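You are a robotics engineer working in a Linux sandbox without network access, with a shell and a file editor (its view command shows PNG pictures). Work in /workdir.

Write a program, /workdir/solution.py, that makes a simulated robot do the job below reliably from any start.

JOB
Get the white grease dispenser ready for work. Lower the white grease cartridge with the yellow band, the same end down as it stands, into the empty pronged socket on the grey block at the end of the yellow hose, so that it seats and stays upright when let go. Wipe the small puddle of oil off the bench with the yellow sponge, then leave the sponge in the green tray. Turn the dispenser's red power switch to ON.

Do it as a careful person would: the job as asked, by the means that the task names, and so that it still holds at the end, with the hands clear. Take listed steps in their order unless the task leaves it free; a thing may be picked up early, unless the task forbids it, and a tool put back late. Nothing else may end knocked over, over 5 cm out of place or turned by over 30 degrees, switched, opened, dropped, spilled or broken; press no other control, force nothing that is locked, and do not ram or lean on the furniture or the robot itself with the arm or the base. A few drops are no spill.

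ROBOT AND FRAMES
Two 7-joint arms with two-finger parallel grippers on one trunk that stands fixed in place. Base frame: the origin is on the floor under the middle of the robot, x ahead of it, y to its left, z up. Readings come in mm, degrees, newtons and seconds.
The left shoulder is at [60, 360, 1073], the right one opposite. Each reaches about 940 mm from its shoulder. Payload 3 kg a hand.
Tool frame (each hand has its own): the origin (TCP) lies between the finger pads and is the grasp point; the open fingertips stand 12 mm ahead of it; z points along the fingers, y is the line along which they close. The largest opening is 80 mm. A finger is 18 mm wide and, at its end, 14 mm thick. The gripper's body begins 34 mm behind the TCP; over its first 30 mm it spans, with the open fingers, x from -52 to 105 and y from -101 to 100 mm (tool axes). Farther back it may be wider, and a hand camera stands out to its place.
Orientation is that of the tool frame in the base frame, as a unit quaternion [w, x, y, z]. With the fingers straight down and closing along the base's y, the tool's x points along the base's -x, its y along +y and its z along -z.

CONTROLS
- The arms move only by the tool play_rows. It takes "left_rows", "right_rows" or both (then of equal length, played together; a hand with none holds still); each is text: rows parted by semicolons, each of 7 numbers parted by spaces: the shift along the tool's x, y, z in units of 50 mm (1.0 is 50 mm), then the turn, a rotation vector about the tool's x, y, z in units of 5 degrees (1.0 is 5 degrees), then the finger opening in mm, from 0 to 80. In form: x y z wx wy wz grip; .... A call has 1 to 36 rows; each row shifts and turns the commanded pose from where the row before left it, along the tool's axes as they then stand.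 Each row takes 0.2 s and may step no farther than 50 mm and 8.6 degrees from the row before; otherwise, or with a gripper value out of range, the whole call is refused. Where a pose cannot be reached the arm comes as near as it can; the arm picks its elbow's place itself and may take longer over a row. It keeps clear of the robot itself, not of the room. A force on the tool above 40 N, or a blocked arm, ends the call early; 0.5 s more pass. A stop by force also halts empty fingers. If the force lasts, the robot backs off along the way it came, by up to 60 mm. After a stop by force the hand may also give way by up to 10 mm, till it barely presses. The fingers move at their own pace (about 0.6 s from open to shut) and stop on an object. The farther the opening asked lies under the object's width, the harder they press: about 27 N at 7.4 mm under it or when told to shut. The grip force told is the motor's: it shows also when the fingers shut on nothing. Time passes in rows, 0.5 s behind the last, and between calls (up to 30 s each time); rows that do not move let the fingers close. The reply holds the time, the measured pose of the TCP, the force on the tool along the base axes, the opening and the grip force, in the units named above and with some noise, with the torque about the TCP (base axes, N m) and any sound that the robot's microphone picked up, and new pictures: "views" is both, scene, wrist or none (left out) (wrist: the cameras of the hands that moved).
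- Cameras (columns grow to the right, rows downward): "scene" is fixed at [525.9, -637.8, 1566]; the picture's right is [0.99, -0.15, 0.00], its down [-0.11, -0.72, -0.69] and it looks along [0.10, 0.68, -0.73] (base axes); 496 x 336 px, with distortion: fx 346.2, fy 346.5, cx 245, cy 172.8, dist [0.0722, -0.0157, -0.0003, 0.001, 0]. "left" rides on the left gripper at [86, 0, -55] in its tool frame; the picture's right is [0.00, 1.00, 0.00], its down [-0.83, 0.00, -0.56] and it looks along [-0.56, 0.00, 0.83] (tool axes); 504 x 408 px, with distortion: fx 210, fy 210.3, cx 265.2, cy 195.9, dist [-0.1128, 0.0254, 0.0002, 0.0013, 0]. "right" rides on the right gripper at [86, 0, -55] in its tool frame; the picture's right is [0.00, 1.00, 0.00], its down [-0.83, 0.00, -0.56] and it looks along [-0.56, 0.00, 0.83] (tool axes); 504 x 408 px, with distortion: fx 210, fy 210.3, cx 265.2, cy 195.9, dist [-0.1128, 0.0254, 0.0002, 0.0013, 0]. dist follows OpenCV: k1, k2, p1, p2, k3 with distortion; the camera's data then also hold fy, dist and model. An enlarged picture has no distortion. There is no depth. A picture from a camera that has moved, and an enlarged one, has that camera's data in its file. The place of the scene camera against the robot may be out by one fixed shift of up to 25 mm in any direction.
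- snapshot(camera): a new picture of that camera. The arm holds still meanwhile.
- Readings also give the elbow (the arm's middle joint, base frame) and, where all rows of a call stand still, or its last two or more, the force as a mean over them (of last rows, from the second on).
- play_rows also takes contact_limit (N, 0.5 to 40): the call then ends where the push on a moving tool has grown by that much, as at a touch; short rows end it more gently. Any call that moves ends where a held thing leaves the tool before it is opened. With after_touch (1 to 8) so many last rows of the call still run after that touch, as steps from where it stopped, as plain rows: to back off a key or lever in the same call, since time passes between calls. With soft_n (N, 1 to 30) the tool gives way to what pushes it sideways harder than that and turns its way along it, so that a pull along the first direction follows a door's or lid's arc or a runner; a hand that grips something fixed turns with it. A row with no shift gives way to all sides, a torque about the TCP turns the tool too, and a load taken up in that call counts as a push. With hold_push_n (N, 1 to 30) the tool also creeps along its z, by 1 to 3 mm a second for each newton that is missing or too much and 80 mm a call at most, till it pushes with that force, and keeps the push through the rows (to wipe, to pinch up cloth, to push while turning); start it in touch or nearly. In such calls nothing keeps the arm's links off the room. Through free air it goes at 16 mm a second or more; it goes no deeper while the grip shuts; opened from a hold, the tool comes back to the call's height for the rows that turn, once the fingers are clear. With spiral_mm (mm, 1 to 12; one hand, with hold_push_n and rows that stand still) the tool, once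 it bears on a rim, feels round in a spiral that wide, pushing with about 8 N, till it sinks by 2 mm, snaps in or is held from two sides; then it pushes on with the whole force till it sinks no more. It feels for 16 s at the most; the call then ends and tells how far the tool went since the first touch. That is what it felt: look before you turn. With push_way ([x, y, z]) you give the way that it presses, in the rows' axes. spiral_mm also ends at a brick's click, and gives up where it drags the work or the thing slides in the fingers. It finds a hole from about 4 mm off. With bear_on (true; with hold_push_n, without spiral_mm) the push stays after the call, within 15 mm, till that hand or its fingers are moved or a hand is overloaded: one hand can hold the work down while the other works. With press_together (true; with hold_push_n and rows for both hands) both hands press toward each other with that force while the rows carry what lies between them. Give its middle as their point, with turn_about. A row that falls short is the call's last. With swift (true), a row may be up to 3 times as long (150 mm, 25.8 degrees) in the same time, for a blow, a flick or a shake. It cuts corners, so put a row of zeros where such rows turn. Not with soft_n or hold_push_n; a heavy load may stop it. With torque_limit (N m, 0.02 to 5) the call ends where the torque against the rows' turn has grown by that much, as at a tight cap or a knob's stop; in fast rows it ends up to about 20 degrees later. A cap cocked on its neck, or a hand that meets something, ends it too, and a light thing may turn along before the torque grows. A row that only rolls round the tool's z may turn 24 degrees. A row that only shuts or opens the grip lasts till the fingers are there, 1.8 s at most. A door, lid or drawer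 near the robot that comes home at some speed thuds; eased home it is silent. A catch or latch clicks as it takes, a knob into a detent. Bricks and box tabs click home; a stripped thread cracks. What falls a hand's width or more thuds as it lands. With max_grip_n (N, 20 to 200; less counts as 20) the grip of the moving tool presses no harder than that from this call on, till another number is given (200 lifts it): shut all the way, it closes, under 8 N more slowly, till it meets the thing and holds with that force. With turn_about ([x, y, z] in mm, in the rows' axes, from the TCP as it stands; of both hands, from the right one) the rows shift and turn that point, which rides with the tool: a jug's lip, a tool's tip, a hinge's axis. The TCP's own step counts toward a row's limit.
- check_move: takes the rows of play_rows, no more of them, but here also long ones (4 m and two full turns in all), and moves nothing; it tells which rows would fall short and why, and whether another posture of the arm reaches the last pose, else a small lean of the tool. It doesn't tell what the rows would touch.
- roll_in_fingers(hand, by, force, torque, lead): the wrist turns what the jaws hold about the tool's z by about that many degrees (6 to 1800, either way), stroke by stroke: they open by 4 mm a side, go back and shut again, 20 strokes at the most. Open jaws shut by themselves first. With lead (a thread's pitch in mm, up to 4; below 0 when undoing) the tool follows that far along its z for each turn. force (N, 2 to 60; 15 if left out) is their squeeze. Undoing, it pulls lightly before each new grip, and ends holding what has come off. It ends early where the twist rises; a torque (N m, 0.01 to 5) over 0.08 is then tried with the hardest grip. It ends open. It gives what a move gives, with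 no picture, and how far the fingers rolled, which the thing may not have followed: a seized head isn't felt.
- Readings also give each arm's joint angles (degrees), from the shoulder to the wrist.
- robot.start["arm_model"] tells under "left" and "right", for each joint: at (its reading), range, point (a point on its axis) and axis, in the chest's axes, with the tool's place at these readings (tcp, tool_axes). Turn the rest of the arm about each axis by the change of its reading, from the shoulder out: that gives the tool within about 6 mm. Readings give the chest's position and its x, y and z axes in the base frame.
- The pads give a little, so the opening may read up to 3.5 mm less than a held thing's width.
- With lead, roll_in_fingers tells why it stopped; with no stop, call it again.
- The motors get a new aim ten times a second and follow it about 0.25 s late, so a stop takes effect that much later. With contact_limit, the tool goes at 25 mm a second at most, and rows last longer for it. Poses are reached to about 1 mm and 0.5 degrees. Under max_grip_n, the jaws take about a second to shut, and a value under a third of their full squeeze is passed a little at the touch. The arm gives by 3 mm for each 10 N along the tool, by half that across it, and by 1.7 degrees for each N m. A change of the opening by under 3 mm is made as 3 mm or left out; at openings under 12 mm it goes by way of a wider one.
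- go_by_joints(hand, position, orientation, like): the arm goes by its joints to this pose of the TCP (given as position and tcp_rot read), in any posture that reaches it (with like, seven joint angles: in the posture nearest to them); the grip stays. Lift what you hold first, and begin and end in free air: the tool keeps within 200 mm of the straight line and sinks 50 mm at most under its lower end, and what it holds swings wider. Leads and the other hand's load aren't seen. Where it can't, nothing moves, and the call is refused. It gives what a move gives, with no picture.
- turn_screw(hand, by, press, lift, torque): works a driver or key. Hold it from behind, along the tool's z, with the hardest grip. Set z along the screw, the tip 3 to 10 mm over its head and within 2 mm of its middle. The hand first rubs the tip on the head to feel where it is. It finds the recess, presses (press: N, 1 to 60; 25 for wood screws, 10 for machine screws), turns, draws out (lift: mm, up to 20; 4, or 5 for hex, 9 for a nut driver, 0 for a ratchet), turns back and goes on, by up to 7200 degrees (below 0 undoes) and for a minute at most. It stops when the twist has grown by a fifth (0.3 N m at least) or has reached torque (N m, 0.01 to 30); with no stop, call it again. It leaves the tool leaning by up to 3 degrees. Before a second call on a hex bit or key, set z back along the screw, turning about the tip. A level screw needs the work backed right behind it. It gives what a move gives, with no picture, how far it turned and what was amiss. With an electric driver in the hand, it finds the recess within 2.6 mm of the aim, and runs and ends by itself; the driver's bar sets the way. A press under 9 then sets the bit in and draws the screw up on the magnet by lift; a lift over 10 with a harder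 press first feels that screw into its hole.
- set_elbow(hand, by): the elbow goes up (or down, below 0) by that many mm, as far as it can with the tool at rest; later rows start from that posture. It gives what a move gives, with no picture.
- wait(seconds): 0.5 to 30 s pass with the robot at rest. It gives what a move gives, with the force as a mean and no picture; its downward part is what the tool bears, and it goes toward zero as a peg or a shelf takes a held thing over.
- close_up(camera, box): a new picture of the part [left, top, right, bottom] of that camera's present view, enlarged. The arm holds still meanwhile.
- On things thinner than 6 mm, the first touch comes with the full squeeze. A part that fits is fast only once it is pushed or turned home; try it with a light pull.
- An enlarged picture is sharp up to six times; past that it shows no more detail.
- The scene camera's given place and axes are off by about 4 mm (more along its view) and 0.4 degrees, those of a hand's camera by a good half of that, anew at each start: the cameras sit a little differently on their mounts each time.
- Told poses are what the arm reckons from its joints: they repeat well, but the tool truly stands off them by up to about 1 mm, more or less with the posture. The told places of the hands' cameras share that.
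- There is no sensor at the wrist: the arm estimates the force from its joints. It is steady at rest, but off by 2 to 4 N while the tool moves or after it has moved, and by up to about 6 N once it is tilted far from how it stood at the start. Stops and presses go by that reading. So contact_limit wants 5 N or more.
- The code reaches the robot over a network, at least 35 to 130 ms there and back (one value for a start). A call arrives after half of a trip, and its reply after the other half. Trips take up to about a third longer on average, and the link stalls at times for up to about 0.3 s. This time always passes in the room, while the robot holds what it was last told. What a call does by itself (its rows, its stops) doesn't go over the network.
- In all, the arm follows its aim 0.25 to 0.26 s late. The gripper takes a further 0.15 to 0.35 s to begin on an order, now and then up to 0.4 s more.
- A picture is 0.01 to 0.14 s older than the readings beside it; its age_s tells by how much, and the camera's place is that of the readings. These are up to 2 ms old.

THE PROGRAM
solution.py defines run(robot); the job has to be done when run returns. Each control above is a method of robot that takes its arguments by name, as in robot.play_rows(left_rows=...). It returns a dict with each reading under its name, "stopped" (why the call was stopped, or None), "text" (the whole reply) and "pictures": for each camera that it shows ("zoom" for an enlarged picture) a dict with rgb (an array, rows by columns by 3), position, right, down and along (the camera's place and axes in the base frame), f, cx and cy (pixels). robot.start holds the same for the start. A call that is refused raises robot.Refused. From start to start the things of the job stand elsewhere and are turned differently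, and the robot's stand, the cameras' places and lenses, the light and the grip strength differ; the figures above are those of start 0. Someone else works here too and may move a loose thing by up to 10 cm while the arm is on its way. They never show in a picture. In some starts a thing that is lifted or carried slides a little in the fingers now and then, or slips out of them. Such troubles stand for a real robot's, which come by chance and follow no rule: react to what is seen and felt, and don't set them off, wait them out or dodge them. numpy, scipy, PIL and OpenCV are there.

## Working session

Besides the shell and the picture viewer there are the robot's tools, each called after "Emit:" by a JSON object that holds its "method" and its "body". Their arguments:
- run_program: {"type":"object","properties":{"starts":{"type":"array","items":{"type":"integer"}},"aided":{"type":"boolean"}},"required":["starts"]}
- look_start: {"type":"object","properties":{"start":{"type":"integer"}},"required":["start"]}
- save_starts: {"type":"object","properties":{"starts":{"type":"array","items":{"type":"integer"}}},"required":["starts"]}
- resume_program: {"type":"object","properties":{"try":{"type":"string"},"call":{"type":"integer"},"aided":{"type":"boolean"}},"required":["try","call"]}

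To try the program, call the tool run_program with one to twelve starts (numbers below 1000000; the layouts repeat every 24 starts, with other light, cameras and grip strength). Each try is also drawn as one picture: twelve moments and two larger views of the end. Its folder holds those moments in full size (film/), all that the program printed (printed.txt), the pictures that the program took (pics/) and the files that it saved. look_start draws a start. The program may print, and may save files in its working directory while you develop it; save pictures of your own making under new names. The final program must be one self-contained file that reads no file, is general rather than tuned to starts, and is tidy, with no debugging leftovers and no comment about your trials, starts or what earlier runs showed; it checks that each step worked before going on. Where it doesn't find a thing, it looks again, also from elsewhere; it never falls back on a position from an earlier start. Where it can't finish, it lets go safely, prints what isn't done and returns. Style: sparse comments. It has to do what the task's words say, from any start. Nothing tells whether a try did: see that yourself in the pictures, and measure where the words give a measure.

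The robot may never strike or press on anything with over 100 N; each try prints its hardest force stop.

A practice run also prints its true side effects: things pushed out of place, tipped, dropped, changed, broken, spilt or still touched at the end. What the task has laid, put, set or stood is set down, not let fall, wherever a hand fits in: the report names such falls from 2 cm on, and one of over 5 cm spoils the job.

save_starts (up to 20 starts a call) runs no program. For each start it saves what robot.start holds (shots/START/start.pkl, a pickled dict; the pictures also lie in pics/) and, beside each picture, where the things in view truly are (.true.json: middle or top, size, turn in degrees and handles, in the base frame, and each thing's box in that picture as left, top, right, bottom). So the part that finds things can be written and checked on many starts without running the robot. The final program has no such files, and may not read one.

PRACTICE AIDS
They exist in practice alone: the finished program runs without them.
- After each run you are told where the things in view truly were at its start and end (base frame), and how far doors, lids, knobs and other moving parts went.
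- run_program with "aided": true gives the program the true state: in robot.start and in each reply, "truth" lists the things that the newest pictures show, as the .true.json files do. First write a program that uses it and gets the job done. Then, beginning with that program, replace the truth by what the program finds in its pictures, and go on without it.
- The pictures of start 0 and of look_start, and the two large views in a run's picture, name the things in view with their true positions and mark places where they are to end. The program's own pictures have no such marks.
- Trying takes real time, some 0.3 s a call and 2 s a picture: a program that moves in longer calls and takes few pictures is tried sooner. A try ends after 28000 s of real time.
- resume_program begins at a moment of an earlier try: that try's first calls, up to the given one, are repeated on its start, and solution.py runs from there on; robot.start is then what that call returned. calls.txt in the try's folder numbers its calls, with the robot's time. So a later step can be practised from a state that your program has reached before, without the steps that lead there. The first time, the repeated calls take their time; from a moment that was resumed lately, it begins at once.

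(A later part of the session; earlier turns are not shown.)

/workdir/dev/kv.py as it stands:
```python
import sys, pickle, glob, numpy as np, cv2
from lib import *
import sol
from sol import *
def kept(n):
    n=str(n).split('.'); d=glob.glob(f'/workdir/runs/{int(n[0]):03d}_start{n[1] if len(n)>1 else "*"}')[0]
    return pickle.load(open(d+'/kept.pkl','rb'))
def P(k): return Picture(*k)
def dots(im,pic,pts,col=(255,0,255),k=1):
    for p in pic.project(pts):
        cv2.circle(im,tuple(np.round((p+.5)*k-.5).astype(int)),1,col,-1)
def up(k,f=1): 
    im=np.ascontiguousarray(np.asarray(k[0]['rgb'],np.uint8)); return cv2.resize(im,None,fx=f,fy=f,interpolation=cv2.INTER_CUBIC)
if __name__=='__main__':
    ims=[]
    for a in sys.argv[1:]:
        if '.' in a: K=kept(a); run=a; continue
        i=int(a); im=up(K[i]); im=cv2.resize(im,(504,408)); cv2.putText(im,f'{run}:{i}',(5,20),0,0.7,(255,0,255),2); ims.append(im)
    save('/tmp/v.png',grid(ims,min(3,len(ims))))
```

Emit:
{"method": "run_program", "body": {"starts": [165,166,167,168,169,170]}}

```text
start 165: the program ran to its end; ended at 222 s after 126 calls; force stops 0; side effects: none; picture: runs/022_start165/film.png
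truly, at the start (base frame, mm): grease cartridge middle [935.0, 377.0, 882.0], turned 153.0 degrees; cartridge socket top [890.0, 115.0, 860.0], turned -90.0 degrees; sponge middle [670.0, 230.0, 835.0]; parts tray middle [656.0, -100.0, 845.0], turned -8.0 degrees; grease dispenser power switch middle [795.0, -206.0, 905.0], turned to 0.0 degrees (shut 0.0, open 90.0); grease dispenser dose button middle [801.0, -294.0, 905.0], slid to -0.0 (shut 0.0, open 2.0); grease dispenser grease nozzle middle [890.0, -30.0, 1025.0], slid to -0.0 (shut 0.0, open 77.0)
truly, at the end (base frame, mm): grease cartridge middle [889.0, 117.0, 922.0], turned 84.0 degrees; cartridge socket top [890.0, 115.0, 860.0], turned -90.0 degrees; sponge middle [657.0, -104.0, 840.0]; parts tray middle [656.0, -100.0, 845.0], turned -8.0 degrees; grease dispenser power switch middle [795.0, -206.0, 905.0], turned to 90.0 degrees (shut 0.0, open 90.0)
truly, parts that move: grease dispenser power switch turns from 0 (shut) to 90 (open) degrees: 0 at the start, 0 to 90 on the way, 90 at the end; grease dispenser dose button slides from 0 (shut) to 2 (open) mm: -0 at the start, -0 to -0 on the way, -0 at the end; grease dispenser grease nozzle slides from 0 (shut) to 77 (open) mm: -0 at the start, -0 to -0 on the way, -0 at the end; solder pot power switch turns from 0 (shut) to 90 (open) degrees: 0 at the start, 0 to 0 on the way, 0 at the end; coil bench right drawer slides from 0 (shut) to 336 (open) mm: 0 at the start, 0 to 0 on the way, 0 at the end
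seat_cartridge: the cartridge slipped out of the fingers
Done.

start 166: the program ran to its end; ended at 192 s after 112 calls; force stops 0; side effects: none; picture: runs/022_start166/film.png
truly, at the start (base frame, mm): grease cartridge middle [655.0, 263.0, 882.0], turned -64.0 degrees; cartridge socket top [890.0, 65.0, 860.0], turned -90.0 degrees; sponge middle [670.0, 180.0, 835.0]; parts tray middle [692.0, -264.0, 845.0], turned 122.0 degrees; grease dispenser power switch middle [795.0, -256.0, 905.0], turned to 0.0 degrees (shut 0.0, open 90.0); grease dispenser dose button middle [801.0, -344.0, 905.0], slid to -0.0 (shut 0.0, open 2.0); grease dispenser grease nozzle middle [890.0, -80.0, 1025.0], slid to -0.0 (shut 0.0, open 77.0); solder pot power switch middle [795.0, 470.0, 905.0], turned to 0.0 degrees (shut 0.0, open 90.0)
truly, at the end (base frame, mm): grease cartridge middle [890.0, 66.0, 923.0], turned -84.0 degrees; cartridge socket top [890.0, 65.0, 860.0], turned -90.0 degrees; sponge middle [692.0, -266.0, 840.0]; parts tray middle [692.0, -264.0, 845.0], turned 122.0 degrees; grease dispenser power switch middle [795.0, -256.0, 905.0], turned to 90.0 degrees (shut 0.0, open 90.0)
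truly, parts that move: grease dispenser power switch turns from 0 (shut) to 90 (open) degrees: 0 at the start, 0 to 90 on the way, 90 at the end; grease dispenser dose button slides from 0 (shut) to 2 (open) mm: -0 at the start, -0 to -0 on the way, -0 at the end; grease dispenser grease nozzle slides from 0 (shut) to 77 (open) mm: -0 at the start, -0 to -0 on the way, -0 at the end; solder pot power switch turns from 0 (shut) to 90 (open) degrees: 0 at the start, 0 to 0 on the way, 0 at the end; coil bench right drawer slides from 0 (shut) to 336 (open) mm: 0 at the start, 0 to 0 on the way, 0 at the end; staking press left button slides from 0 (shut) to 2 (open) mm: -0 at the start, -0 to -0 on the way, -0 at the end
Done.

start 167: the program ran to its end; ended at 167 s after 95 calls; force stops 0; side effects: none; picture: runs/022_start167/film.png
truly, at the start (base frame, mm): grease cartridge middle [758.0, 123.0, 882.0], turned -139.0 degrees; cartridge socket top [890.0, 15.0, 860.0], turned -90.0 degrees; sponge middle [670.0, 130.0, 835.0]; parts tray middle [701.0, -267.0, 845.0], turned -91.0 degrees; grease dispenser power switch middle [795.0, -306.0, 905.0], turned to 0.0 degrees (shut 0.0, open 90.0); solder pot power switch middle [795.0, 420.0, 905.0], turned to 0.0 degrees (shut 0.0, open 90.0); grease dispenser grease nozzle middle [890.0, -130.0, 1025.0], slid to -0.0 (shut 0.0, open 77.0); grease dispenser dose button middle [801.0, -394.0, 905.0], slid to -0.0 (shut 0.0, open 2.0)
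truly, at the end (base frame, mm): grease cartridge middle [889.0, 18.0, 922.0], turned -149.0 degrees; cartridge socket top [890.0, 15.0, 860.0], turned -90.0 degrees; sponge middle [701.0, -269.0, 840.0]; parts tray middle [701.0, -267.0, 845.0], turned -91.0 degrees; grease dispenser power switch middle [795.0, -306.0, 905.0], turned to 88.9 degrees (shut 0.0, open 90.0)
truly, parts that move: grease dispenser power switch turns from 0 (shut) to 90 (open) degrees: 0 at the start, 0 to 88.9 on the way, 88.9 at the end; solder pot power switch turns from 0 (shut) to 90 (open) degrees: 0 at the start, 0 to 0 on the way, 0 at the end; grease dispenser grease nozzle slides from 0 (shut) to 77 (open) mm: -0 at the start, -0 to -0 on the way, -0 at the end; grease dispenser dose button slides from 0 (shut) to 2 (open) mm: -0 at the start, -0 to -0 on the way, -0 at the end; coil bench right drawer slides from 0 (shut) to 336 (open) mm: 0 at the start, 0 to 0 on the way, 0 at the end
Done.

start 168: the program ran to its end; ended at 212 s after 125 calls; force stops 0; side effects: none; picture: runs/022_start168/film.png
truly, at the start (base frame, mm): grease cartridge middle [803.0, 225.0, 882.0], turned -93.0 degrees; cartridge socket top [890.0, 115.0, 860.0], turned -90.0 degrees; sponge middle [670.0, 230.0, 835.0]; parts tray middle [660.0, -268.0, 845.0], turned 49.0 degrees; grease dispenser power switch middle [795.0, -206.0, 905.0], turned to 0.0 degrees (shut 0.0, open 90.0); grease dispenser dose button middle [801.0, -294.0, 905.0], slid to -0.0 (shut 0.0, open 2.0); solder pot power switch middle [795.0, 520.0, 905.0], turned to 0.0 degrees (shut 0.0, open 90.0); grease dispenser grease nozzle middle [890.0, -30.0, 1025.0], slid to -0.0 (shut 0.0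, open 77.0); coil bench right drawer middle [709.0, -170.0, 721.0], slid to 0.0 (shut 0.0, open 336.0)
truly, at the end (base frame, mm): grease cartridge middle [890.0, 116.0, 922.0], turned -107.0 degrees; cartridge socket top [890.0, 115.0, 860.0], turned -90.0 degrees; sponge middle [662.0, -265.0, 840.0]; parts tray middle [660.0, -268.0, 845.0], turned 49.0 degrees; grease dispenser power switch middle [795.0, -206.0, 905.0], turned to 90.0 degrees (shut 0.0, open 90.0)
truly, parts that move: grease dispenser power switch turns from 0 (shut) to 90 (open) degrees: 0 at the start, 0 to 90 on the way, 90 at the end; grease dispenser dose button slides from 0 (shut) to 2 (open) mm: -0 at the start, -0 to -0 on the way, -0 at the end; solder pot power switch turns from 0 (shut) to 90 (open) degrees: 0 at the start, 0 to 0 on the way, 0 at the end; grease dispenser grease nozzle slides from 0 (shut) to 77 (open) mm: -0 at the start, -0 to -0 on the way, -0 at the end; coil bench right drawer slides from 0 (shut) to 336 (open) mm: 0 at the start, 0 to 0 on the way, 0 at the end; staking press left button slides from 0 (shut) to 2 (open) mm: -0 at the start, -0 to -0 on the way, -0 at the end
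seat_cartridge: the cartridge slipped out of the fingers
Done.

start 169: the program ran to its end; ended at 160 s after 89 calls; force stops 0; side effects: none; picture: runs/022_start169/film.png
truly, at the start (base frame, mm): grease cartridge middle [367.0, 921.0, 882.0], turned -28.0 degrees; cartridge socket top [548.0, 711.0, 860.0], turned -45.0 degrees; sponge middle [311.0, 637.0, 835.0]; parts tray middle [648.0, 295.0, 845.0], turned 163.0 degrees; grease dispenser power switch middle [708.0, 417.0, 905.0], turned to 0.0 degrees (shut 0.0, open 90.0); solder pot power switch middle [194.0, 930.0, 905.0], turned to 0.0 degrees (shut 0.0, open 90.0); crimped cable lead middle [-69.0, 1016.0, 827.0], turned -45.0 degrees
truly, at the end (base frame, mm): grease cartridge middle [545.0, 712.0, 922.0], turned -148.0 degrees; cartridge socket top [548.0, 711.0, 860.0], turned -45.0 degrees; sponge middle [647.0, 297.0, 840.0]; parts tray middle [648.0, 295.0, 845.0], turned 163.0 degrees; grease dispenser power switch middle [708.0, 417.0, 905.0], turned to 90.0 degrees (shut 0.0, open 90.0); grease dispenser grease nozzle middle [651.0, 608.0, 1025.0], slid to -0.0 (shut 0.0, open 77.0)
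truly, parts that move: grease dispenser power switch turns from 0 (shut) to 90 (open) degrees: 0 at the start, 0 to 90 on the way, 90 at the end; solder pot power switch turns from 0 (shut) to 90 (open) degrees: 0 at the start, 0 to 0 on the way, 0 at the end; grease dispenser grease nozzle slides from 0 (shut) to 77 (open) mm: -0 at the start, -0 to -0 on the way, -0 at the end; coil bench right drawer slides from 0 (shut) to 336 (open) mm: 0 at the start, 0 to 0 on the way, 0 at the end; grease dispenser dose button slides from 0 (shut) to 2 (open) mm: -0 at the start, -0 to -0 on the way, -0 at the end; staking press left button slides from 0 (shut) to 2 (open) mm: -0 at the start, -0 to -0 on the way, -0 at the end
Done.

start 170: the program ran to its end; ended at 215 s after 126 calls; force stops 0; side effects: none; picture: runs/022_start170/film.png
truly, at the start (base frame, mm): grease cartridge middle [824.0, 311.0, 882.0], turned 130.0 degrees; cartridge socket top [940.0, 65.0, 860.0], turned -90.0 degrees; sponge middle [720.0, 180.0, 835.0]; parts tray middle [731.0, -214.0, 845.0], turned 59.0 degrees; grease dispenser power switch middle [845.0, -256.0, 905.0], turned to 0.0 degrees (shut 0.0, open 90.0); grease dispenser dose button middle [851.0, -344.0, 905.0], slid to -0.0 (shut 0.0, open 2.0)
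truly, at the end (base frame, mm): grease cartridge middle [941.0, 65.0, 923.0], turned 104.0 degrees; cartridge socket top [940.0, 65.0, 860.0], turned -90.0 degrees; sponge middle [733.0, -209.0, 840.0]; parts tray middle [731.0, -214.0, 845.0], turned 59.0 degrees; grease dispenser power switch middle [845.0, -256.0, 905.0], turned to 90.0 degrees (shut 0.0, open 90.0)
truly, parts that move: grease dispenser power switch turns from 0 (shut) to 90 (open) degrees: 0 at the start, 0 to 90 on the way, 90 at the end; grease dispenser dose button slides from 0 (shut) to 2 (open) mm: -0 at the start, -0 to -0 on the way, -0 at the end; solder pot power switch turns from 0 (shut) to 90 (open) degrees: 0 at the start, 0 to 0 on the way, 0 at the end; grease dispenser grease nozzle slides from 0 (shut) to 77 (open) mm: -0 at the start, -0 to -0 on the way, -0 at the end; coil bench right drawer slides from 0 (shut) to 336 (open) mm: 0 at the start, 0 to 0 on the way, 0 at the end; staking press left button slides from 0 (shut) to 2 (open) mm: -0 at the start, -0 to -0 on the way, -0 at the end
seat_cartridge: the cartridge slipped out of the fingers
Done.
```

```bash
cd /workdir; for s in 165 166 167 168 169 170; do echo == $s; grep -n "fingers 0\|oil left\|>>>" runs/022_start$s/log.txt | cut -c1-170; done; cat dev/sm.py
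```

```text
== 165
24:left fingers 0 36.0 34.0
26:>>> seat_cartridge: the cartridge slipped out of the fingers
43:left fingers 0 35.1 33.6
71:left fingers 0 36.0 33.4
109:left fingers 0 25.6 11.7
118:oil left [] 11745
140:right fingers 0 30.9 34.0
152:right fingers 0 30.8 34.2
164:right fingers 0 30.6 33.6
173:>>> Done.
== 166
23:left fingers 0 35.5 33.3
62:left fingers 0 23.8 14.8
71:oil left [] 11862
88:right fingers 0 23.8 14.9
113:right fingers 0 31.1 33.8
125:right fingers 0 31.0 33.3
137:right fingers 0 30.8 32.7
146:>>> Done.
== 167
23:left fingers 0 35.7 36.0
62:right fingers 0 25.3 12.9
71:oil left [] 11811
91:right fingers 0 30.6 36.6
104:right fingers 0 30.6 36.0
116:right fingers 0 30.6 36.0
125:>>> Done.
== 168
23:left fingers 0 35.8 38.5
25:>>> seat_cartridge: the cartridge slipped out of the fingers
48:left fingers 0 35.5 38.6
86:left fingers 0 24.5 13.0
95:oil left [] 11694
114:right fingers 0 23.2 15.2
135:right fingers 0 30.9 38.4
147:right fingers 0 30.7 39.3
159:right fingers 0 30.5 39.0
168:>>> Done.
== 169
23:left fingers 0 36.9 31.7
58:left fingers 0 24.1 13.9
67:oil left [] 11840
86:left fingers 0 30.4 32.0
98:left fingers 0 30.6 32.0
110:left fingers 0 30.2 32.3
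119:>>> Done.
== 170
24:left fingers 0 36.4 28.0
26:>>> seat_cartridge: the cartridge slipped out of the fingers
47:left fingers 0 36.0 27.7
86:left fingers 0 23.6 14.7
95:oil left [] 12777
112:right fingers 0 23.6 14.6
133:right fingers 0 31.0 28.4
145:right fingers 0 30.8 28.0
158:right fingers 0 30.4 28.3
167:>>> Done.
import sys,glob,re,pickle,numpy as np,cv2
sys.path.insert(0,'/workdir/dev')
from kv import *
ims=[]
for n in sys.argv[1:]:
  for d in sorted(glob.glob(f'/workdir/runs/{int(n):03d}_start*'),key=lambda d:int(d.split('start')[1])):
    L=open(d+'/log.txt').read().split('\n'); K=pickle.load(open(d+'/kept.pkl','rb')); s=d.split('start')[1]
    g=lambda p:[l[len(p):].strip() for l in L if l.startswith(p)]
    sq=lambda x:re.sub(r'\s+',' ',str(x)).replace("'",'').replace('[ ','[').replace(' ]',']')
    builtins.print(s,'foot',sq(g('foot')),'seated',sq(g('seated')),'oil',sq([x[:70] for x in g('oil left')]),'trays',len(g('found tray')),'strokes',sq([x.split()[0] for x in g('stroke')]),'knob',re.findall(r'float64\((-?\d+\.\d)',' '.join(g('knob'))),'None'*len(g('knob None')),sq(g('>>>')))
    ids=[int(L[i-1].split()[1]) for i,l in enumerate(L) if l.startswith('oil left')]
    for i in ids[-1:]:
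        pic=P(K[i]); o=[l for l in L if l.startswith('station')][0]; v=[float(x) for x in re.findall(r'-?\d+\.?\d*',o)]; st=flat_pose(v[0],v[1],v[3])
        u,w=np.meshgrid(np.arange(-100,-280,-.75),np.arange(85,-95,-.75),indexing='ij')
        im=pic.sample(np.asarray(K[i][0]['rgb'],np.float32),pic.project(placed(st,np.stack([u,w,u*0+820],-1))))
        im=np.clip(im*(140/np.median(im[...,1])),0,255).astype(np.uint8); cv2.putText(im,s,(5,20),0,0.7,(255,0,255),2); ims.append(im)
if ims: save('/tmp/v.png',grid(ims,min(6,len(ims))))
```

```bash
cd /workdir; for s in 165 168 170; do echo == $s; sed -n 12,50p runs/022_start$s/log.txt | cut -c1-260; done; python3 dev/sm.py 22
```

```text
== 165
  pic 4
  pic 5
socket fit 230 [ 1.61  4.02 -0.75]
socket [890.22 114.36  -0.75] 0.34
left fingers 60.0 60.0 0.0
left play 14 {} at [899.7 315.1 966.5] err [-0.28 -0.38  0.5 ] w 60.0 F [-0.7, -1.4, 0.5] t 16.1  
  pic 6
closing in [936.07 379.04 818.9 ] [ 1.96  3.77 -1.11] 0.96
left play 4 {'contact_limit': 12} at [920.  349.3 945.4] err [0.74 0.05 0.51] w 60.0 F [-1.0, -0.9, -0.7] t 18.6  
  pic 7
closing in [936.03 378.65 818.79] [ 0.1   0.05 -0.11] 0.94
left play 4 {'contact_limit': 12} at [936.4 379.9 924.5] err [-0.27  0.6  -0.29] w 60.0 F [0.0, -1.4, -0.1] t 20.9  
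left fingers 0 36.0 34.0
left play 8 {} at [936.7 379.  986.4] err [  0.3   -1.   -33.11] w 26.0 F [0.6, -0.9, 0.6] t 24.0 stopped in row 6 (left hand): the held thing left the tool; the commanded pose is now the  
>>> seat_cartridge: the cartridge slipped out of the fingers
   at attempt:1629 > seat_cartridge:1325 > pick_tube:1267 > move:903 > play:891 > check_hold:899
left fingers 60.0 59.6 0.1
left play 6 {'contact_limit': 10} at [ 915.   342.2 1010.5] err [-0.24  0.85 -1.06] w 59.6 F [0.5, -0.6, -2.2] t 28.3  
left play 10 {} at [ 843.   351.4 1077.3] err [-0.14 -0.62  1.18] w 59.6 F [1.9, 0.0, -0.7] t 30.9  
  pic 8
in socket [  0.   0. 860.] [0. 0. 1.] 0.0
found cartridge [941.93 378.44 820.  ] [ 53.46 265.47 820.  ] 0.0 [0. 0. 1.]
plan left grasp [ 0.62  0.74 -0.26] x [0.17 0.2  0.97] at [ 0.  0. 95.] gap 10.21 drop [ 0.95  0.17 -0.26] to [768.83 292.25 820.  ] [0. 0. 1.]
left fingers 60.0 59.6 0.0
left play 25 {} at [891.9 319.4 935.5] err [-0.36  0.15 -0.21] w 59.6 F [-1.4, -1.1, -1.0] t 39.0  
  pic 9
closing in [941.77 384.04 818.9 ] [ 0.13  5.15 -1.1 ] 1.0
left play 4 {'contact_limit': 12} at [917.3 354.7 923.9] err [ 0.08  0.7  -0.35] w 59.6 F [-0.9, -2.4, -1.5] t 41.5  
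  pic 10
closing in [941.86 383.49 818.7 ] [-0.01 -0.4  -0.19] 1.0
left play 4 {'contact_limit': 12} at [941.8 382.7 913.6] err [-0.25 -0.5  -0.1 ] w 59.6 F [-1.7, -2.8, -1.4] t 43.7  
left fingers 0 35.1 33.6
left play 8 {} at [ 942.2  382.2 1009.5] err [ 0.3 -0.6  0.3] w 35.1 F [0.4, -1.9, -2.6] t 47.6  
carry 0
left play 9 {} at [ 768.5  291.5 1008.3] err [ 0.28 -0.46 -0.9 ] w 35.1 F [1.6, -1.5, -0.2] t 50.1  
left play 7 {} at [768.5 292.  961.4] err [0.28 0.04 1.2 ] w 35.1 F [-1.0, -1.2, -2.3] t 52.0  
left play 1 {} at [768.9 292.2 959.9] err [ 0.68  0.24 -0.3 ] w 35.1 F [-0.5, -1.7, -1.8] t 52.8  
left play 13 {'contact_limit': 6} at [768.5 292.2 914.2] err [0.28 0.24 6.  ] w 35.1 F [-1.5, -4.1, -0.7] t 56.0 stopped in row 13 (left hand): touch asked; the  
foot [ 0.26  0.37 -0.99]
== 168
  pic 5
socket fit 214 [ 0.46 -2.49 -2.26]
socket [890.4  113.42  -2.26] 0.29
left fingers 60.0 60.0 0.0
left play 4 {} at [749.2 233.6 987.4] err [-0.31  0.92  0.12] w 60.0 F [2.2, -3.3, -2.0] t 10.7  
  pic 6
closing in [806.15 223.14 816.01] [ 6.53 -0.54 -4.  ] 1.0
left play 4 {'contact_limit': 12} at [781.1 227.2 952.4] err [-0.26 -0.47 -0.25] w 60.0 F [-0.6, -1.6, -0.5] t 13.4  
  pic 7
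closing in [806.06 223.44 816.1 ] [-0.57  0.37  0.09] 0.96
left play 4 {'contact_limit': 12} at [806.3 223.  922. ] err [ 0.19 -0.58 -0.1 ] w 60.0 F [2.0, -2.2, 1.5] t 15.9  
left fingers 0 35.8 38.5
left play 9 {} at [ 807.4  223.5 1019.2] err [ 0.8  0.5 -1. ] w 0.0 F [1.0, -2.1, -0.5] t 19.9 stopped in row 9 (left hand): the held thing left the tool; the commanded pose is now the  
>>> seat_cartridge: the cartridge slipped out of the fingers
   at attempt:1629 > seat_cartridge:1325 > pick_tube:1267 > move:903 > play:891 > check_hold:899
left fingers 60.0 60.0 0.0
left play 5 {'contact_limit': 10} at [ 775.8  228.7 1057. ] err [-0.07 -0.32 -0.86] w 60.0 F [2.5, 0.8, -0.7] t 24.3  
left play 4 {} at [ 709.7  241.1 1073.4] err [-0.57 -0.03 -0.03] w 60.0 F [2.8, -1.0, -0.7] t 25.9  
  pic 8
in socket [ 80.53  24.01 862.25] [-0.88  0.2   0.42] 0.0
found cartridge [809.54 215.97 820.  ] [-80.24 101.9  820.  ] 0.0 [0. 0. 1.]
plan left grasp [ 0.63 -0.11 -0.77] x [-0.75  0.13 -0.64] at [  0.   0. 106.] gap 40.0 drop [ 0.56 -0.32 -0.77] to [890.22 114.41 860.  ] [0. 0. 1.]
left play 6 {} at [850.3 138.2 980.6] err [ 0.56  0.42 -0.51] w 60.0 F [1.8, -2.6, 0.3] t 28.7  
  pic 9
  pic 10
socket fit 211 [ 0.25 -1.15 -2.32]
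socket [890.47 113.26  -2.32] 0.31
left fingers 60.0 60.0 0.1
left play 4 {} at [760.7 223.9 986.7] err [ 1.8  -1.   -0.58] w 60.0 F [0.6, -1.4, -0.4] t 32.0  
  pic 11
closing in [815.59 215.31 816.2 ] [ 6.23 -0.52 -3.8 ] 1.0
left play 4 {'contact_limit': 12} at [789.3 221.2 953.7] err [-1.15  1.28  0.85] w 60.0 F [0.9, -0.5, 0.7] t 35.4  
left play 1 {'contact_limit': 12} at [790.5 220.1 952.8] err [ 0.05  0.18 -0.05] w 60.0 F [0.5, 0.0, -1.2] t 36.2  
  pic 12
closing in [815.57 215.49 816.49] [-0.21  0.14  0.29] 0.96
left play 4 {'contact_limit': 12} at [815.5 215.3 922.1] err [-0.06 -0.3  -0.39] w 60.0 F [1.2, -0.2, 1.3] t 38.6  
left fingers 0 35.5 38.6
left play 9 {} at [ 816.   215.5 1019.6] err [0.6  0.   0.09] w 35.5 F [2.1, -1.7, -1.9] t 43.0  
  pic 13
== 170
  pic 4
  pic 5
socket fit 124 [-2.23 -0.56  3.35]
socket [938.75  65.16   3.35] 0.57
left fingers 60.0 59.9 0.0
left play 13 {} at [756.2 297.8 966.9] err [-1.63 -0.75  0.9 ] w 59.9 F [-1.7, 0.2, 2.1] t 16.3  
  pic 6
closing in [824.69 310.31 822.37] [-3.88 -0.57  2.34] 0.92
left play 4 {'contact_limit': 12} at [787.9 303.9 948. ] err [-0.16 -0.09 -0.34] w 59.9 F [-1.8, -1.3, 4.0] t 18.6  
  pic 7
closing in [823.49 310.49 822.22] [ 0.67  0.58 -0.12] 0.92
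left play 4 {'contact_limit': 12} at [823.5 310.7 927.8] err [ 0.65  0.11 -0.42] w 59.9 F [-0.9, 1.4, 1.4] t 21.0  
left fingers 0 36.4 28.0
left play 8 {} at [823.3 310.8 992.8] err [ -0.2    0.3  -26.68] w 0.0 F [-0.7, -1.0, 1.5] t 23.7 stopped in row 6 (left hand): the held thing left the tool; the commanded pose is now the  
>>> seat_cartridge: the cartridge slipped out of the fingers
   at attempt:1629 > seat_cartridge:1325 > pick_tube:1267 > move:903 > play:891 > check_hold:899
left fingers 60.0 59.9 0.1
left play 5 {'contact_limit': 10} at [ 780.5  302.8 1017.3] err [-0.04 -0.2  -0.08] w 59.9 F [0.7, -0.2, 1.4] t 27.8  
left play 8 {} at [ 725.6  317.1 1079.4] err [-0.01  0.2  -0.15] w 59.9 F [1.1, 1.5, 1.6] t 30.2  
  pic 8
found cartridge [826.41 310.05 820.  ] [-111.9   245.27  820.  ] 0.0 [0. 0. 1.]
plan left grasp [ 0.85  0.15 -0.5 ] x [-0.49 -0.09 -0.87] at [  0.   0. 106.] gap 37.74 drop [ 0.81 -0.3  -0.5 ] to [939.64  65.39 860.  ] [0. 0. 1.]
left play 9 {} at [875.9  87.8 972.2] err [-0.73 -0.52  1.05] w 59.9 F [-1.0, 0.7, 1.4] t 33.3  
  pic 9
  pic 10
socket fit 128 [-0.77 -0.45  2.39]
socket [938.87  64.94   2.39] 0.6
left fingers 60.0 59.9 0.2
left play 13 {} at [757.6 297.7 965.7] err [-0.58 -0.32 -0.3 ] w 59.9 F [-1.0, -0.6, 2.6] t 37.7  
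  pic 11
closing in [824.5  310.16 822.44] [-3.95  0.03  2.42] 0.93
left play 3 {'contact_limit': 12} at [789.  304.2 948.7] err [0.65 0.14 0.28] w 59.9 F [-3.6, -1.6, 1.7] t 39.9  
  pic 12
closing in [824.19 310.09 822.45] [0.48 0.31 0.03] 0.9
left play 4 {'contact_limit': 12} at [822.2 310.2 928.3] err [-0.75 -0.19 -0.15] w 59.9 F [-2.4, 0.2, 0.6] t 42.2  
left fingers 0 36.0 27.7
left play 8 {} at [ 821.9  310.  1020.6] err [-0.3   0.2   0.55] w 36.0 F [-2.1, -0.5, -1.2] t 46.2  
  pic 13
in hand [-0.04 -0.74  0.26] grip [ 0.52 -0.27  1.39] [-0. -0.  1.] 0.73
165 foot [[0.26 0.37 -0.99], [-0.19 1.42 -1.62]] seated [None, [0.41 1.26 -2.46]] oil [[] 11745] trays 2 strokes [33, 33, 25.64] knob ['-45.0', '-12.3', '22.3', '45.0']  [seat_cartridge: the cartridge slipped out of the fingers, Done.]
166 foot [[0.92 -0.75 -0.93]] seated [[0.83 -0.23 -1.72]] oil [[] 11862] trays 2 strokes [33, 33, 26.36] knob ['-44.6', '-11.8', '21.6', '44.6']  [Done.]
167 foot [[-1.57 1.13 -0.89]] seated [[-0.69 1.94 -1.35]] oil [[] 11811] trays 2 strokes [24, 33, 33] knob ['-44.0', '-21.5', '11.6', '44.0']  [Done.]
168 foot [[1.26 -0.1 -1.08]] seated [[1.82 -0.3 -1.55]] oil [[] 11694] trays 2 strokes [33, 33, 24.82] knob ['-45.0', '-10.7', '23.1', '45.0']  [seat_cartridge: the cartridge slipped out of the fingers, Done.]
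169 foot [[-1.46 0.31 -1.02]] seated [[-1.86 0.97 -0.8]] oil [[] 11840] trays 2 strokes [33, 33, 27.73] knob ['-45.2', '-13.3', '20.2', '45.6']  [Done.]
170 foot [[0.57 -0.13 0.14]] seated [[1.8 -0.11 0.1]] oil [[] 12777] trays 2 strokes [33, 33, 24.09] knob ['-44.6', '-10.9', '23.9', '45.4']  [seat_cartridge: the cartridge slipped out of the fingers, Done.]
```

```bash
cd /workdir; grep -l "slipped" runs/*/printed.txt | tr '\n' ' '; echo; ls runs | wc -l; ls runs | cut -d_ -f1 | uniq -c | tr '\n' ' '
```

```text
runs/010_start13/printed.txt runs/010_start21/printed.txt runs/011_start19/printed.txt runs/015_start112/printed.txt runs/016_start120/printed.txt runs/016_start121/printed.txt runs/016_start122/printed.txt runs/016_start125/printed.txt runs/016_start126/printed.txt runs/016_start127/printed.txt runs/017_start128/printed.txt runs/017_start129/printed.txt runs/017_start130/printed.txt runs/017_start131/printed.txt runs/017_start132/printed.txt runs/017_start133/printed.txt runs/017_start134/printed.txt runs/017_start135/printed.txt runs/018_start128/printed.txt runs/018_start136/printed.txt runs/018_start137/printed.txt runs/018_start138/printed.txt runs/018_start139/printed.txt runs/018_start140/printed.txt runs/018_start141/printed.txt runs/018_start142/printed.txt runs/021_start155/printed.txt runs/021_start156/printed.txt runs/021_start157/printed.txt runs/021_start158/printed.txt runs/021_start159/printed.txt runs/021_start160/printed.txt runs/021_start161/printed.txt runs/021_start162/printed.txt runs/021_start163/printed.txt runs/021_start164/printed.txt runs/022_start165/printed.txt runs/022_start168/printed.txt runs/022_start170/printed.txt 
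103
      1 003       1 004       1 005       1 006       1 007       1 008       8 009      12 010       4 011       1 012       1 013      12 014       6 015       8 016       8 017       8 018      12 019       1 020      10 021       6 022 
```

View /tmp/v.png

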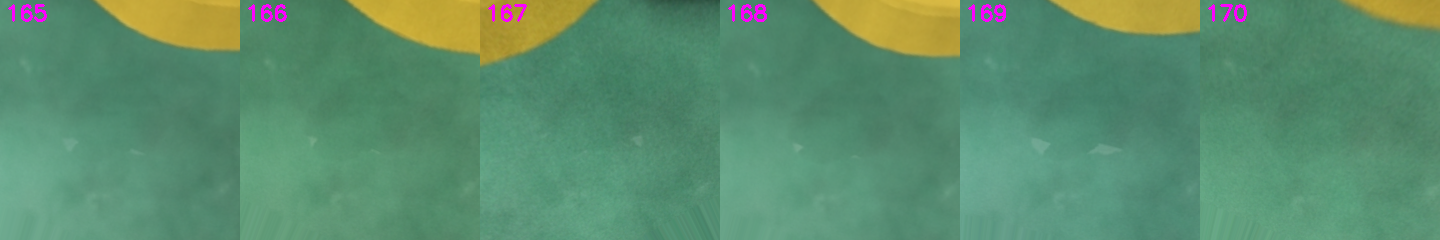

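```bash
cd /workdir; cat dev/parts/1_geom.py; sed -n 376,385p dev/parts/4_job.py
```

```text
"""Get the grease dispenser ready: seat the cartridge, wipe up the oil, switch the power on.

The bolted-down equipment is fitted to the pictures as one rigid model (the station); the loose
things are found afresh before each use. Every move is first played through on a model of the arm.
Lengths are in mm and angles in degrees. A pose is a pair (position, rotation matrix).
"""
import collections
import contextlib
import functools
import itertools

import cv2
import numpy as np
from scipy.optimize import least_squares
from scipy.spatial import KDTree
from scipy.spatial.transform import Rotation

X, Y, Z = np.eye(3)

# Station frame: origin on the floor under the socket, x into the bench, y to the left.
BENCH, BENCH_FRONT, PLATE, SEAT, PRONG_TOP = 820.0, -315.0, 845.0, 860.0, 892.0
STATION = {
    'block': ((-50, -45, BENCH), (47.8, 45, SEAT)),
    'plate': ((-100.6, -245, BENCH), (240, -46, PLATE)),
    'dispenser': ((-80, -465, BENCH), (180, -265, 1060)),
    'pot box': ((-80, 320, BENCH), (180, 490, 1060)),
    'left prong': ((-28.5, 21.5, SEAT), (28.5, 28.5, PRONG_TOP)),
    'right prong': ((-28.5, -28.5, SEAT), (28.5, -21.5, PRONG_TOP)),
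    'rails': ((-30, -165, PLATE), (30, -125, 857)),
    'column': ((150, -190, PLATE), (240, -100, 1045)),
    'head': ((-48, -192, 1040), (240, -98, 1118)),
    'nozzle': ((-12, -157, 960), (12, -133, 1040)),
    'cylinder': ((-35, -180, 1118), (35, -110, 1235)),
    'lamps': ((-58, -430, 1060), (-20, -300, 1090)),
    'knob': ((-108, -336, 890), (-80, -306, 920)),
    'button': ((-98, -420, 894), (-80, -398, 916)),
    'pot knob': ((-108, 390, 890), (-80, 420, 920)),
    'pot lamps': ((-58, 340, 1060), (-20, 470, 1090)),
    'pot': ((-90, 510, BENCH), (110, 720, 990)),
    'press': ((-130, -1150, BENCH), (370, -690, 1400)),
    'wall': ((370, -1500, BENCH), (450, 1500, 1800)),
}
KNOB_FACE, POT_KNOB_FACE = np.array([-107.0, -321.0, 905.0]), np.array([-107.0, 405.0, 905.0])
KNOB_RADIUS, KNOB_LENGTH = 14.0, 26.0
POINTER_ON = 45.0

TUBE_LENGTH, TUBE_RADIUS = 125.0, 18.25
BAND, CAP = (29.3, 89.1), (114.3, 125.0)
SPONGE = np.array([86.0, 56.0, 30.0])
TRAY, TRAY_WALL, TRAY_FLOOR = np.array([200.0, 150.0, 50.0]), 9.0, 4.0

# Tool frame: palm, rear box, camera, camera stalk and flange.
HAND = [((-21, -101, -60), (21, 101, -34)), ((-29, -101, -103), (29, 101, -60)),
        ((-52, -21, -84), (-29, 21, -42)), ((70, -17, -86), (105, 17, -52)),
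        ((29, -6, -104), (72, 6, -80)), ((-44, -88, -150), (44, 100, -106))]


def unit(v):
    return np.asarray(v, float) / np.linalg.norm(v)


def spin(vector):
    return cv2.Rodrigues(np.asarray(vector, float))[0]


def spin_between(start, end):
    return Rotation.from_matrix(end @ start.T).as_rotvec()


def turn(axis, degrees):
    return spin(unit(axis) * np.radians(degrees))


def swing(start, end):
    """The smallest rotation that takes one direction to another."""
    normal = np.cross(start, end)
    return spin(normal / (np.linalg.norm(normal) + 1e-12) * np.radians(angle(start, end)))


def angle(a, b):
    return np.degrees(np.arccos(np.clip(unit(a) @ unit(b), -1, 1)))


def heading(v):
    return np.degrees(np.arctan2(v[1], v[0]))


def aim(azimuth, pitch, roll=0):
    """Fingers pointing along the azimuth, pitched down; with no roll the camera is underneath."""
    return turn(Z, azimuth) @ turn(Y, pitch + 90) @ turn(Z, roll)


def placed(pose, points):
    return np.asarray(points, float) @ pose[1].T + pose[0]


def local(pose, points):
    return (np.asarray(points, float) - pose[0]) @ pose[1]


def composed(pose, inner):
    return placed(pose, inner[0]), pose[1] @ inner[1]


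def relative(pose, other):
    return local(pose, other[0]), pose[1].T @ other[1]


def shifted(pose, by):
    return pose[0] + by, pose[1]


def flat_pose(x, y, yaw, z=0.0):
    return np.array([x, y, z], float), turn(Z, yaw)


def corners(low, high):
    return np.array(list(itertools.product(*zip(low, high))), float)


def lattice(low, high, spacing):
    """Points over the faces of a box."""
    ticks = [np.linspace(a, b, int(np.ceil((b - a) / spacing)) + 1) for a, b in zip(low, high)]
    points = np.stack(np.meshgrid(*ticks), -1).reshape(-1, 3)
    return points[(np.isclose(points, low) | np.isclose(points, high)).any(1)]


def rings(radius, heights, count=36):
    a = np.linspace(0, 2 * np.pi, count, endpoint=False)
    return np.vstack([np.c_[radius * np.cos(a), radius * np.sin(a), np.full(count, h)] for h in heights])


def upright_bounds(size):
    return size * [-0.5, -0.5, 0], size * [0.5, 0.5, 1]


def finger_bounds(opening):
    """The tip and the thicker root of each finger."""
    half = opening / 2
    parts = [((-9.5, half, -12), (9.5, half + 14, 12)), ((-10.5, half, -34), (10.5, half + 26, -12))]
    return parts + [((a[0], -b[1], a[2]), (b[0], -a[1], b[2])) for a, b in parts]


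class Boxes:
    """Solid boxes, each given as (pose, low corner, high corner)."""

    def __init__(self, boxes):
        self.boxes = [(pose, np.asarray(low, float), np.asarray(high, float)) for pose, low, high in boxes]

    def __add__(self, other):
        return Boxes(self.boxes + other.boxes)

    def gap(self, points, radii=0.0, far=40.0):
        """The least distance from the points (or balls) to any box, counted up to far."""
        least = far
        reach = far + np.max(radii)
        near_low, near_high = points.min(0) - reach, points.max(0) + reach
        for pose, low, high in self.boxes:
            middle, half = placed(pose, (low + high) / 2), np.abs(pose[1]) @ (high - low) / 2
            if (middle + half < near_low).any() or (middle - half > near_high).any():
                continue
            p = local(pose, points)
            out = np.maximum(np.maximum(low - p, p - high), 0)
            least = min(least, np.min(np.sqrt(np.einsum('ij,ij->i', out, out)) - radii))
        return least

    def hide(self, eye, points):
        """Which points lie behind a box, seen from the eye."""
        hidden = np.zeros(len(points), bool)
        for pose, low, high in self.boxes:
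            start = local(pose, eye)
            way = local(pose, points) - start + 1e-9
            a, b = (low + 0.5 - start) / way, (high - 0.5 - start) / way
            enter, leave = np.minimum(a, b).max(1), np.maximum(a, b).min(1)
            hidden |= (enter < leave) & (enter < 1) & (leave > 0)
        return hidden


def station_boxes(station, without=()):
    return Boxes([(station, *bounds) for name, bounds in STATION.items() if name not in without])


def tray_boxes(tray):
    (x, y, z), wall = TRAY * [0.5, 0.5, 1], TRAY_WALL
    return Boxes([(tray, (-x, -y, 0), (x, wall - y, z)), (tray, (-x, y - wall, 0), (x, y, z)),
                  (tray, (-x, -y, 0), (wall - x, y, z)), (tray, (x - wall, -y, 0), (x, y, z))])


def tube_boxes(tube, margin=0):
    low, high = upright_bounds(np.array([2 * TUBE_RADIUS, 2 * TUBE_RADIUS, TUBE_LENGTH]))
    return Boxes([(tube, low - margin, high + margin)])


def sponge_boxes(sponge):
    return Boxes([(sponge, -SPONGE / 2, SPONGE / 2)])


    # The sponge

    def locate_sponge(self, arms=None):
        self.sponge = self.search('sponge', lambda pic: find_sponge(pic, self.station, self.tube), self.sponge, arms)

    def locate_tray(self, arms=None, high=0.15):
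        self.tray = self.search('tray', lambda pic: find_tray(pic, self.station), self.tray, arms, high=high)

    def sponge_load(self):
        return local(sponge_grasps(self.sponge)[0], placed(self.sponge, SPONGE_POINTS))
```

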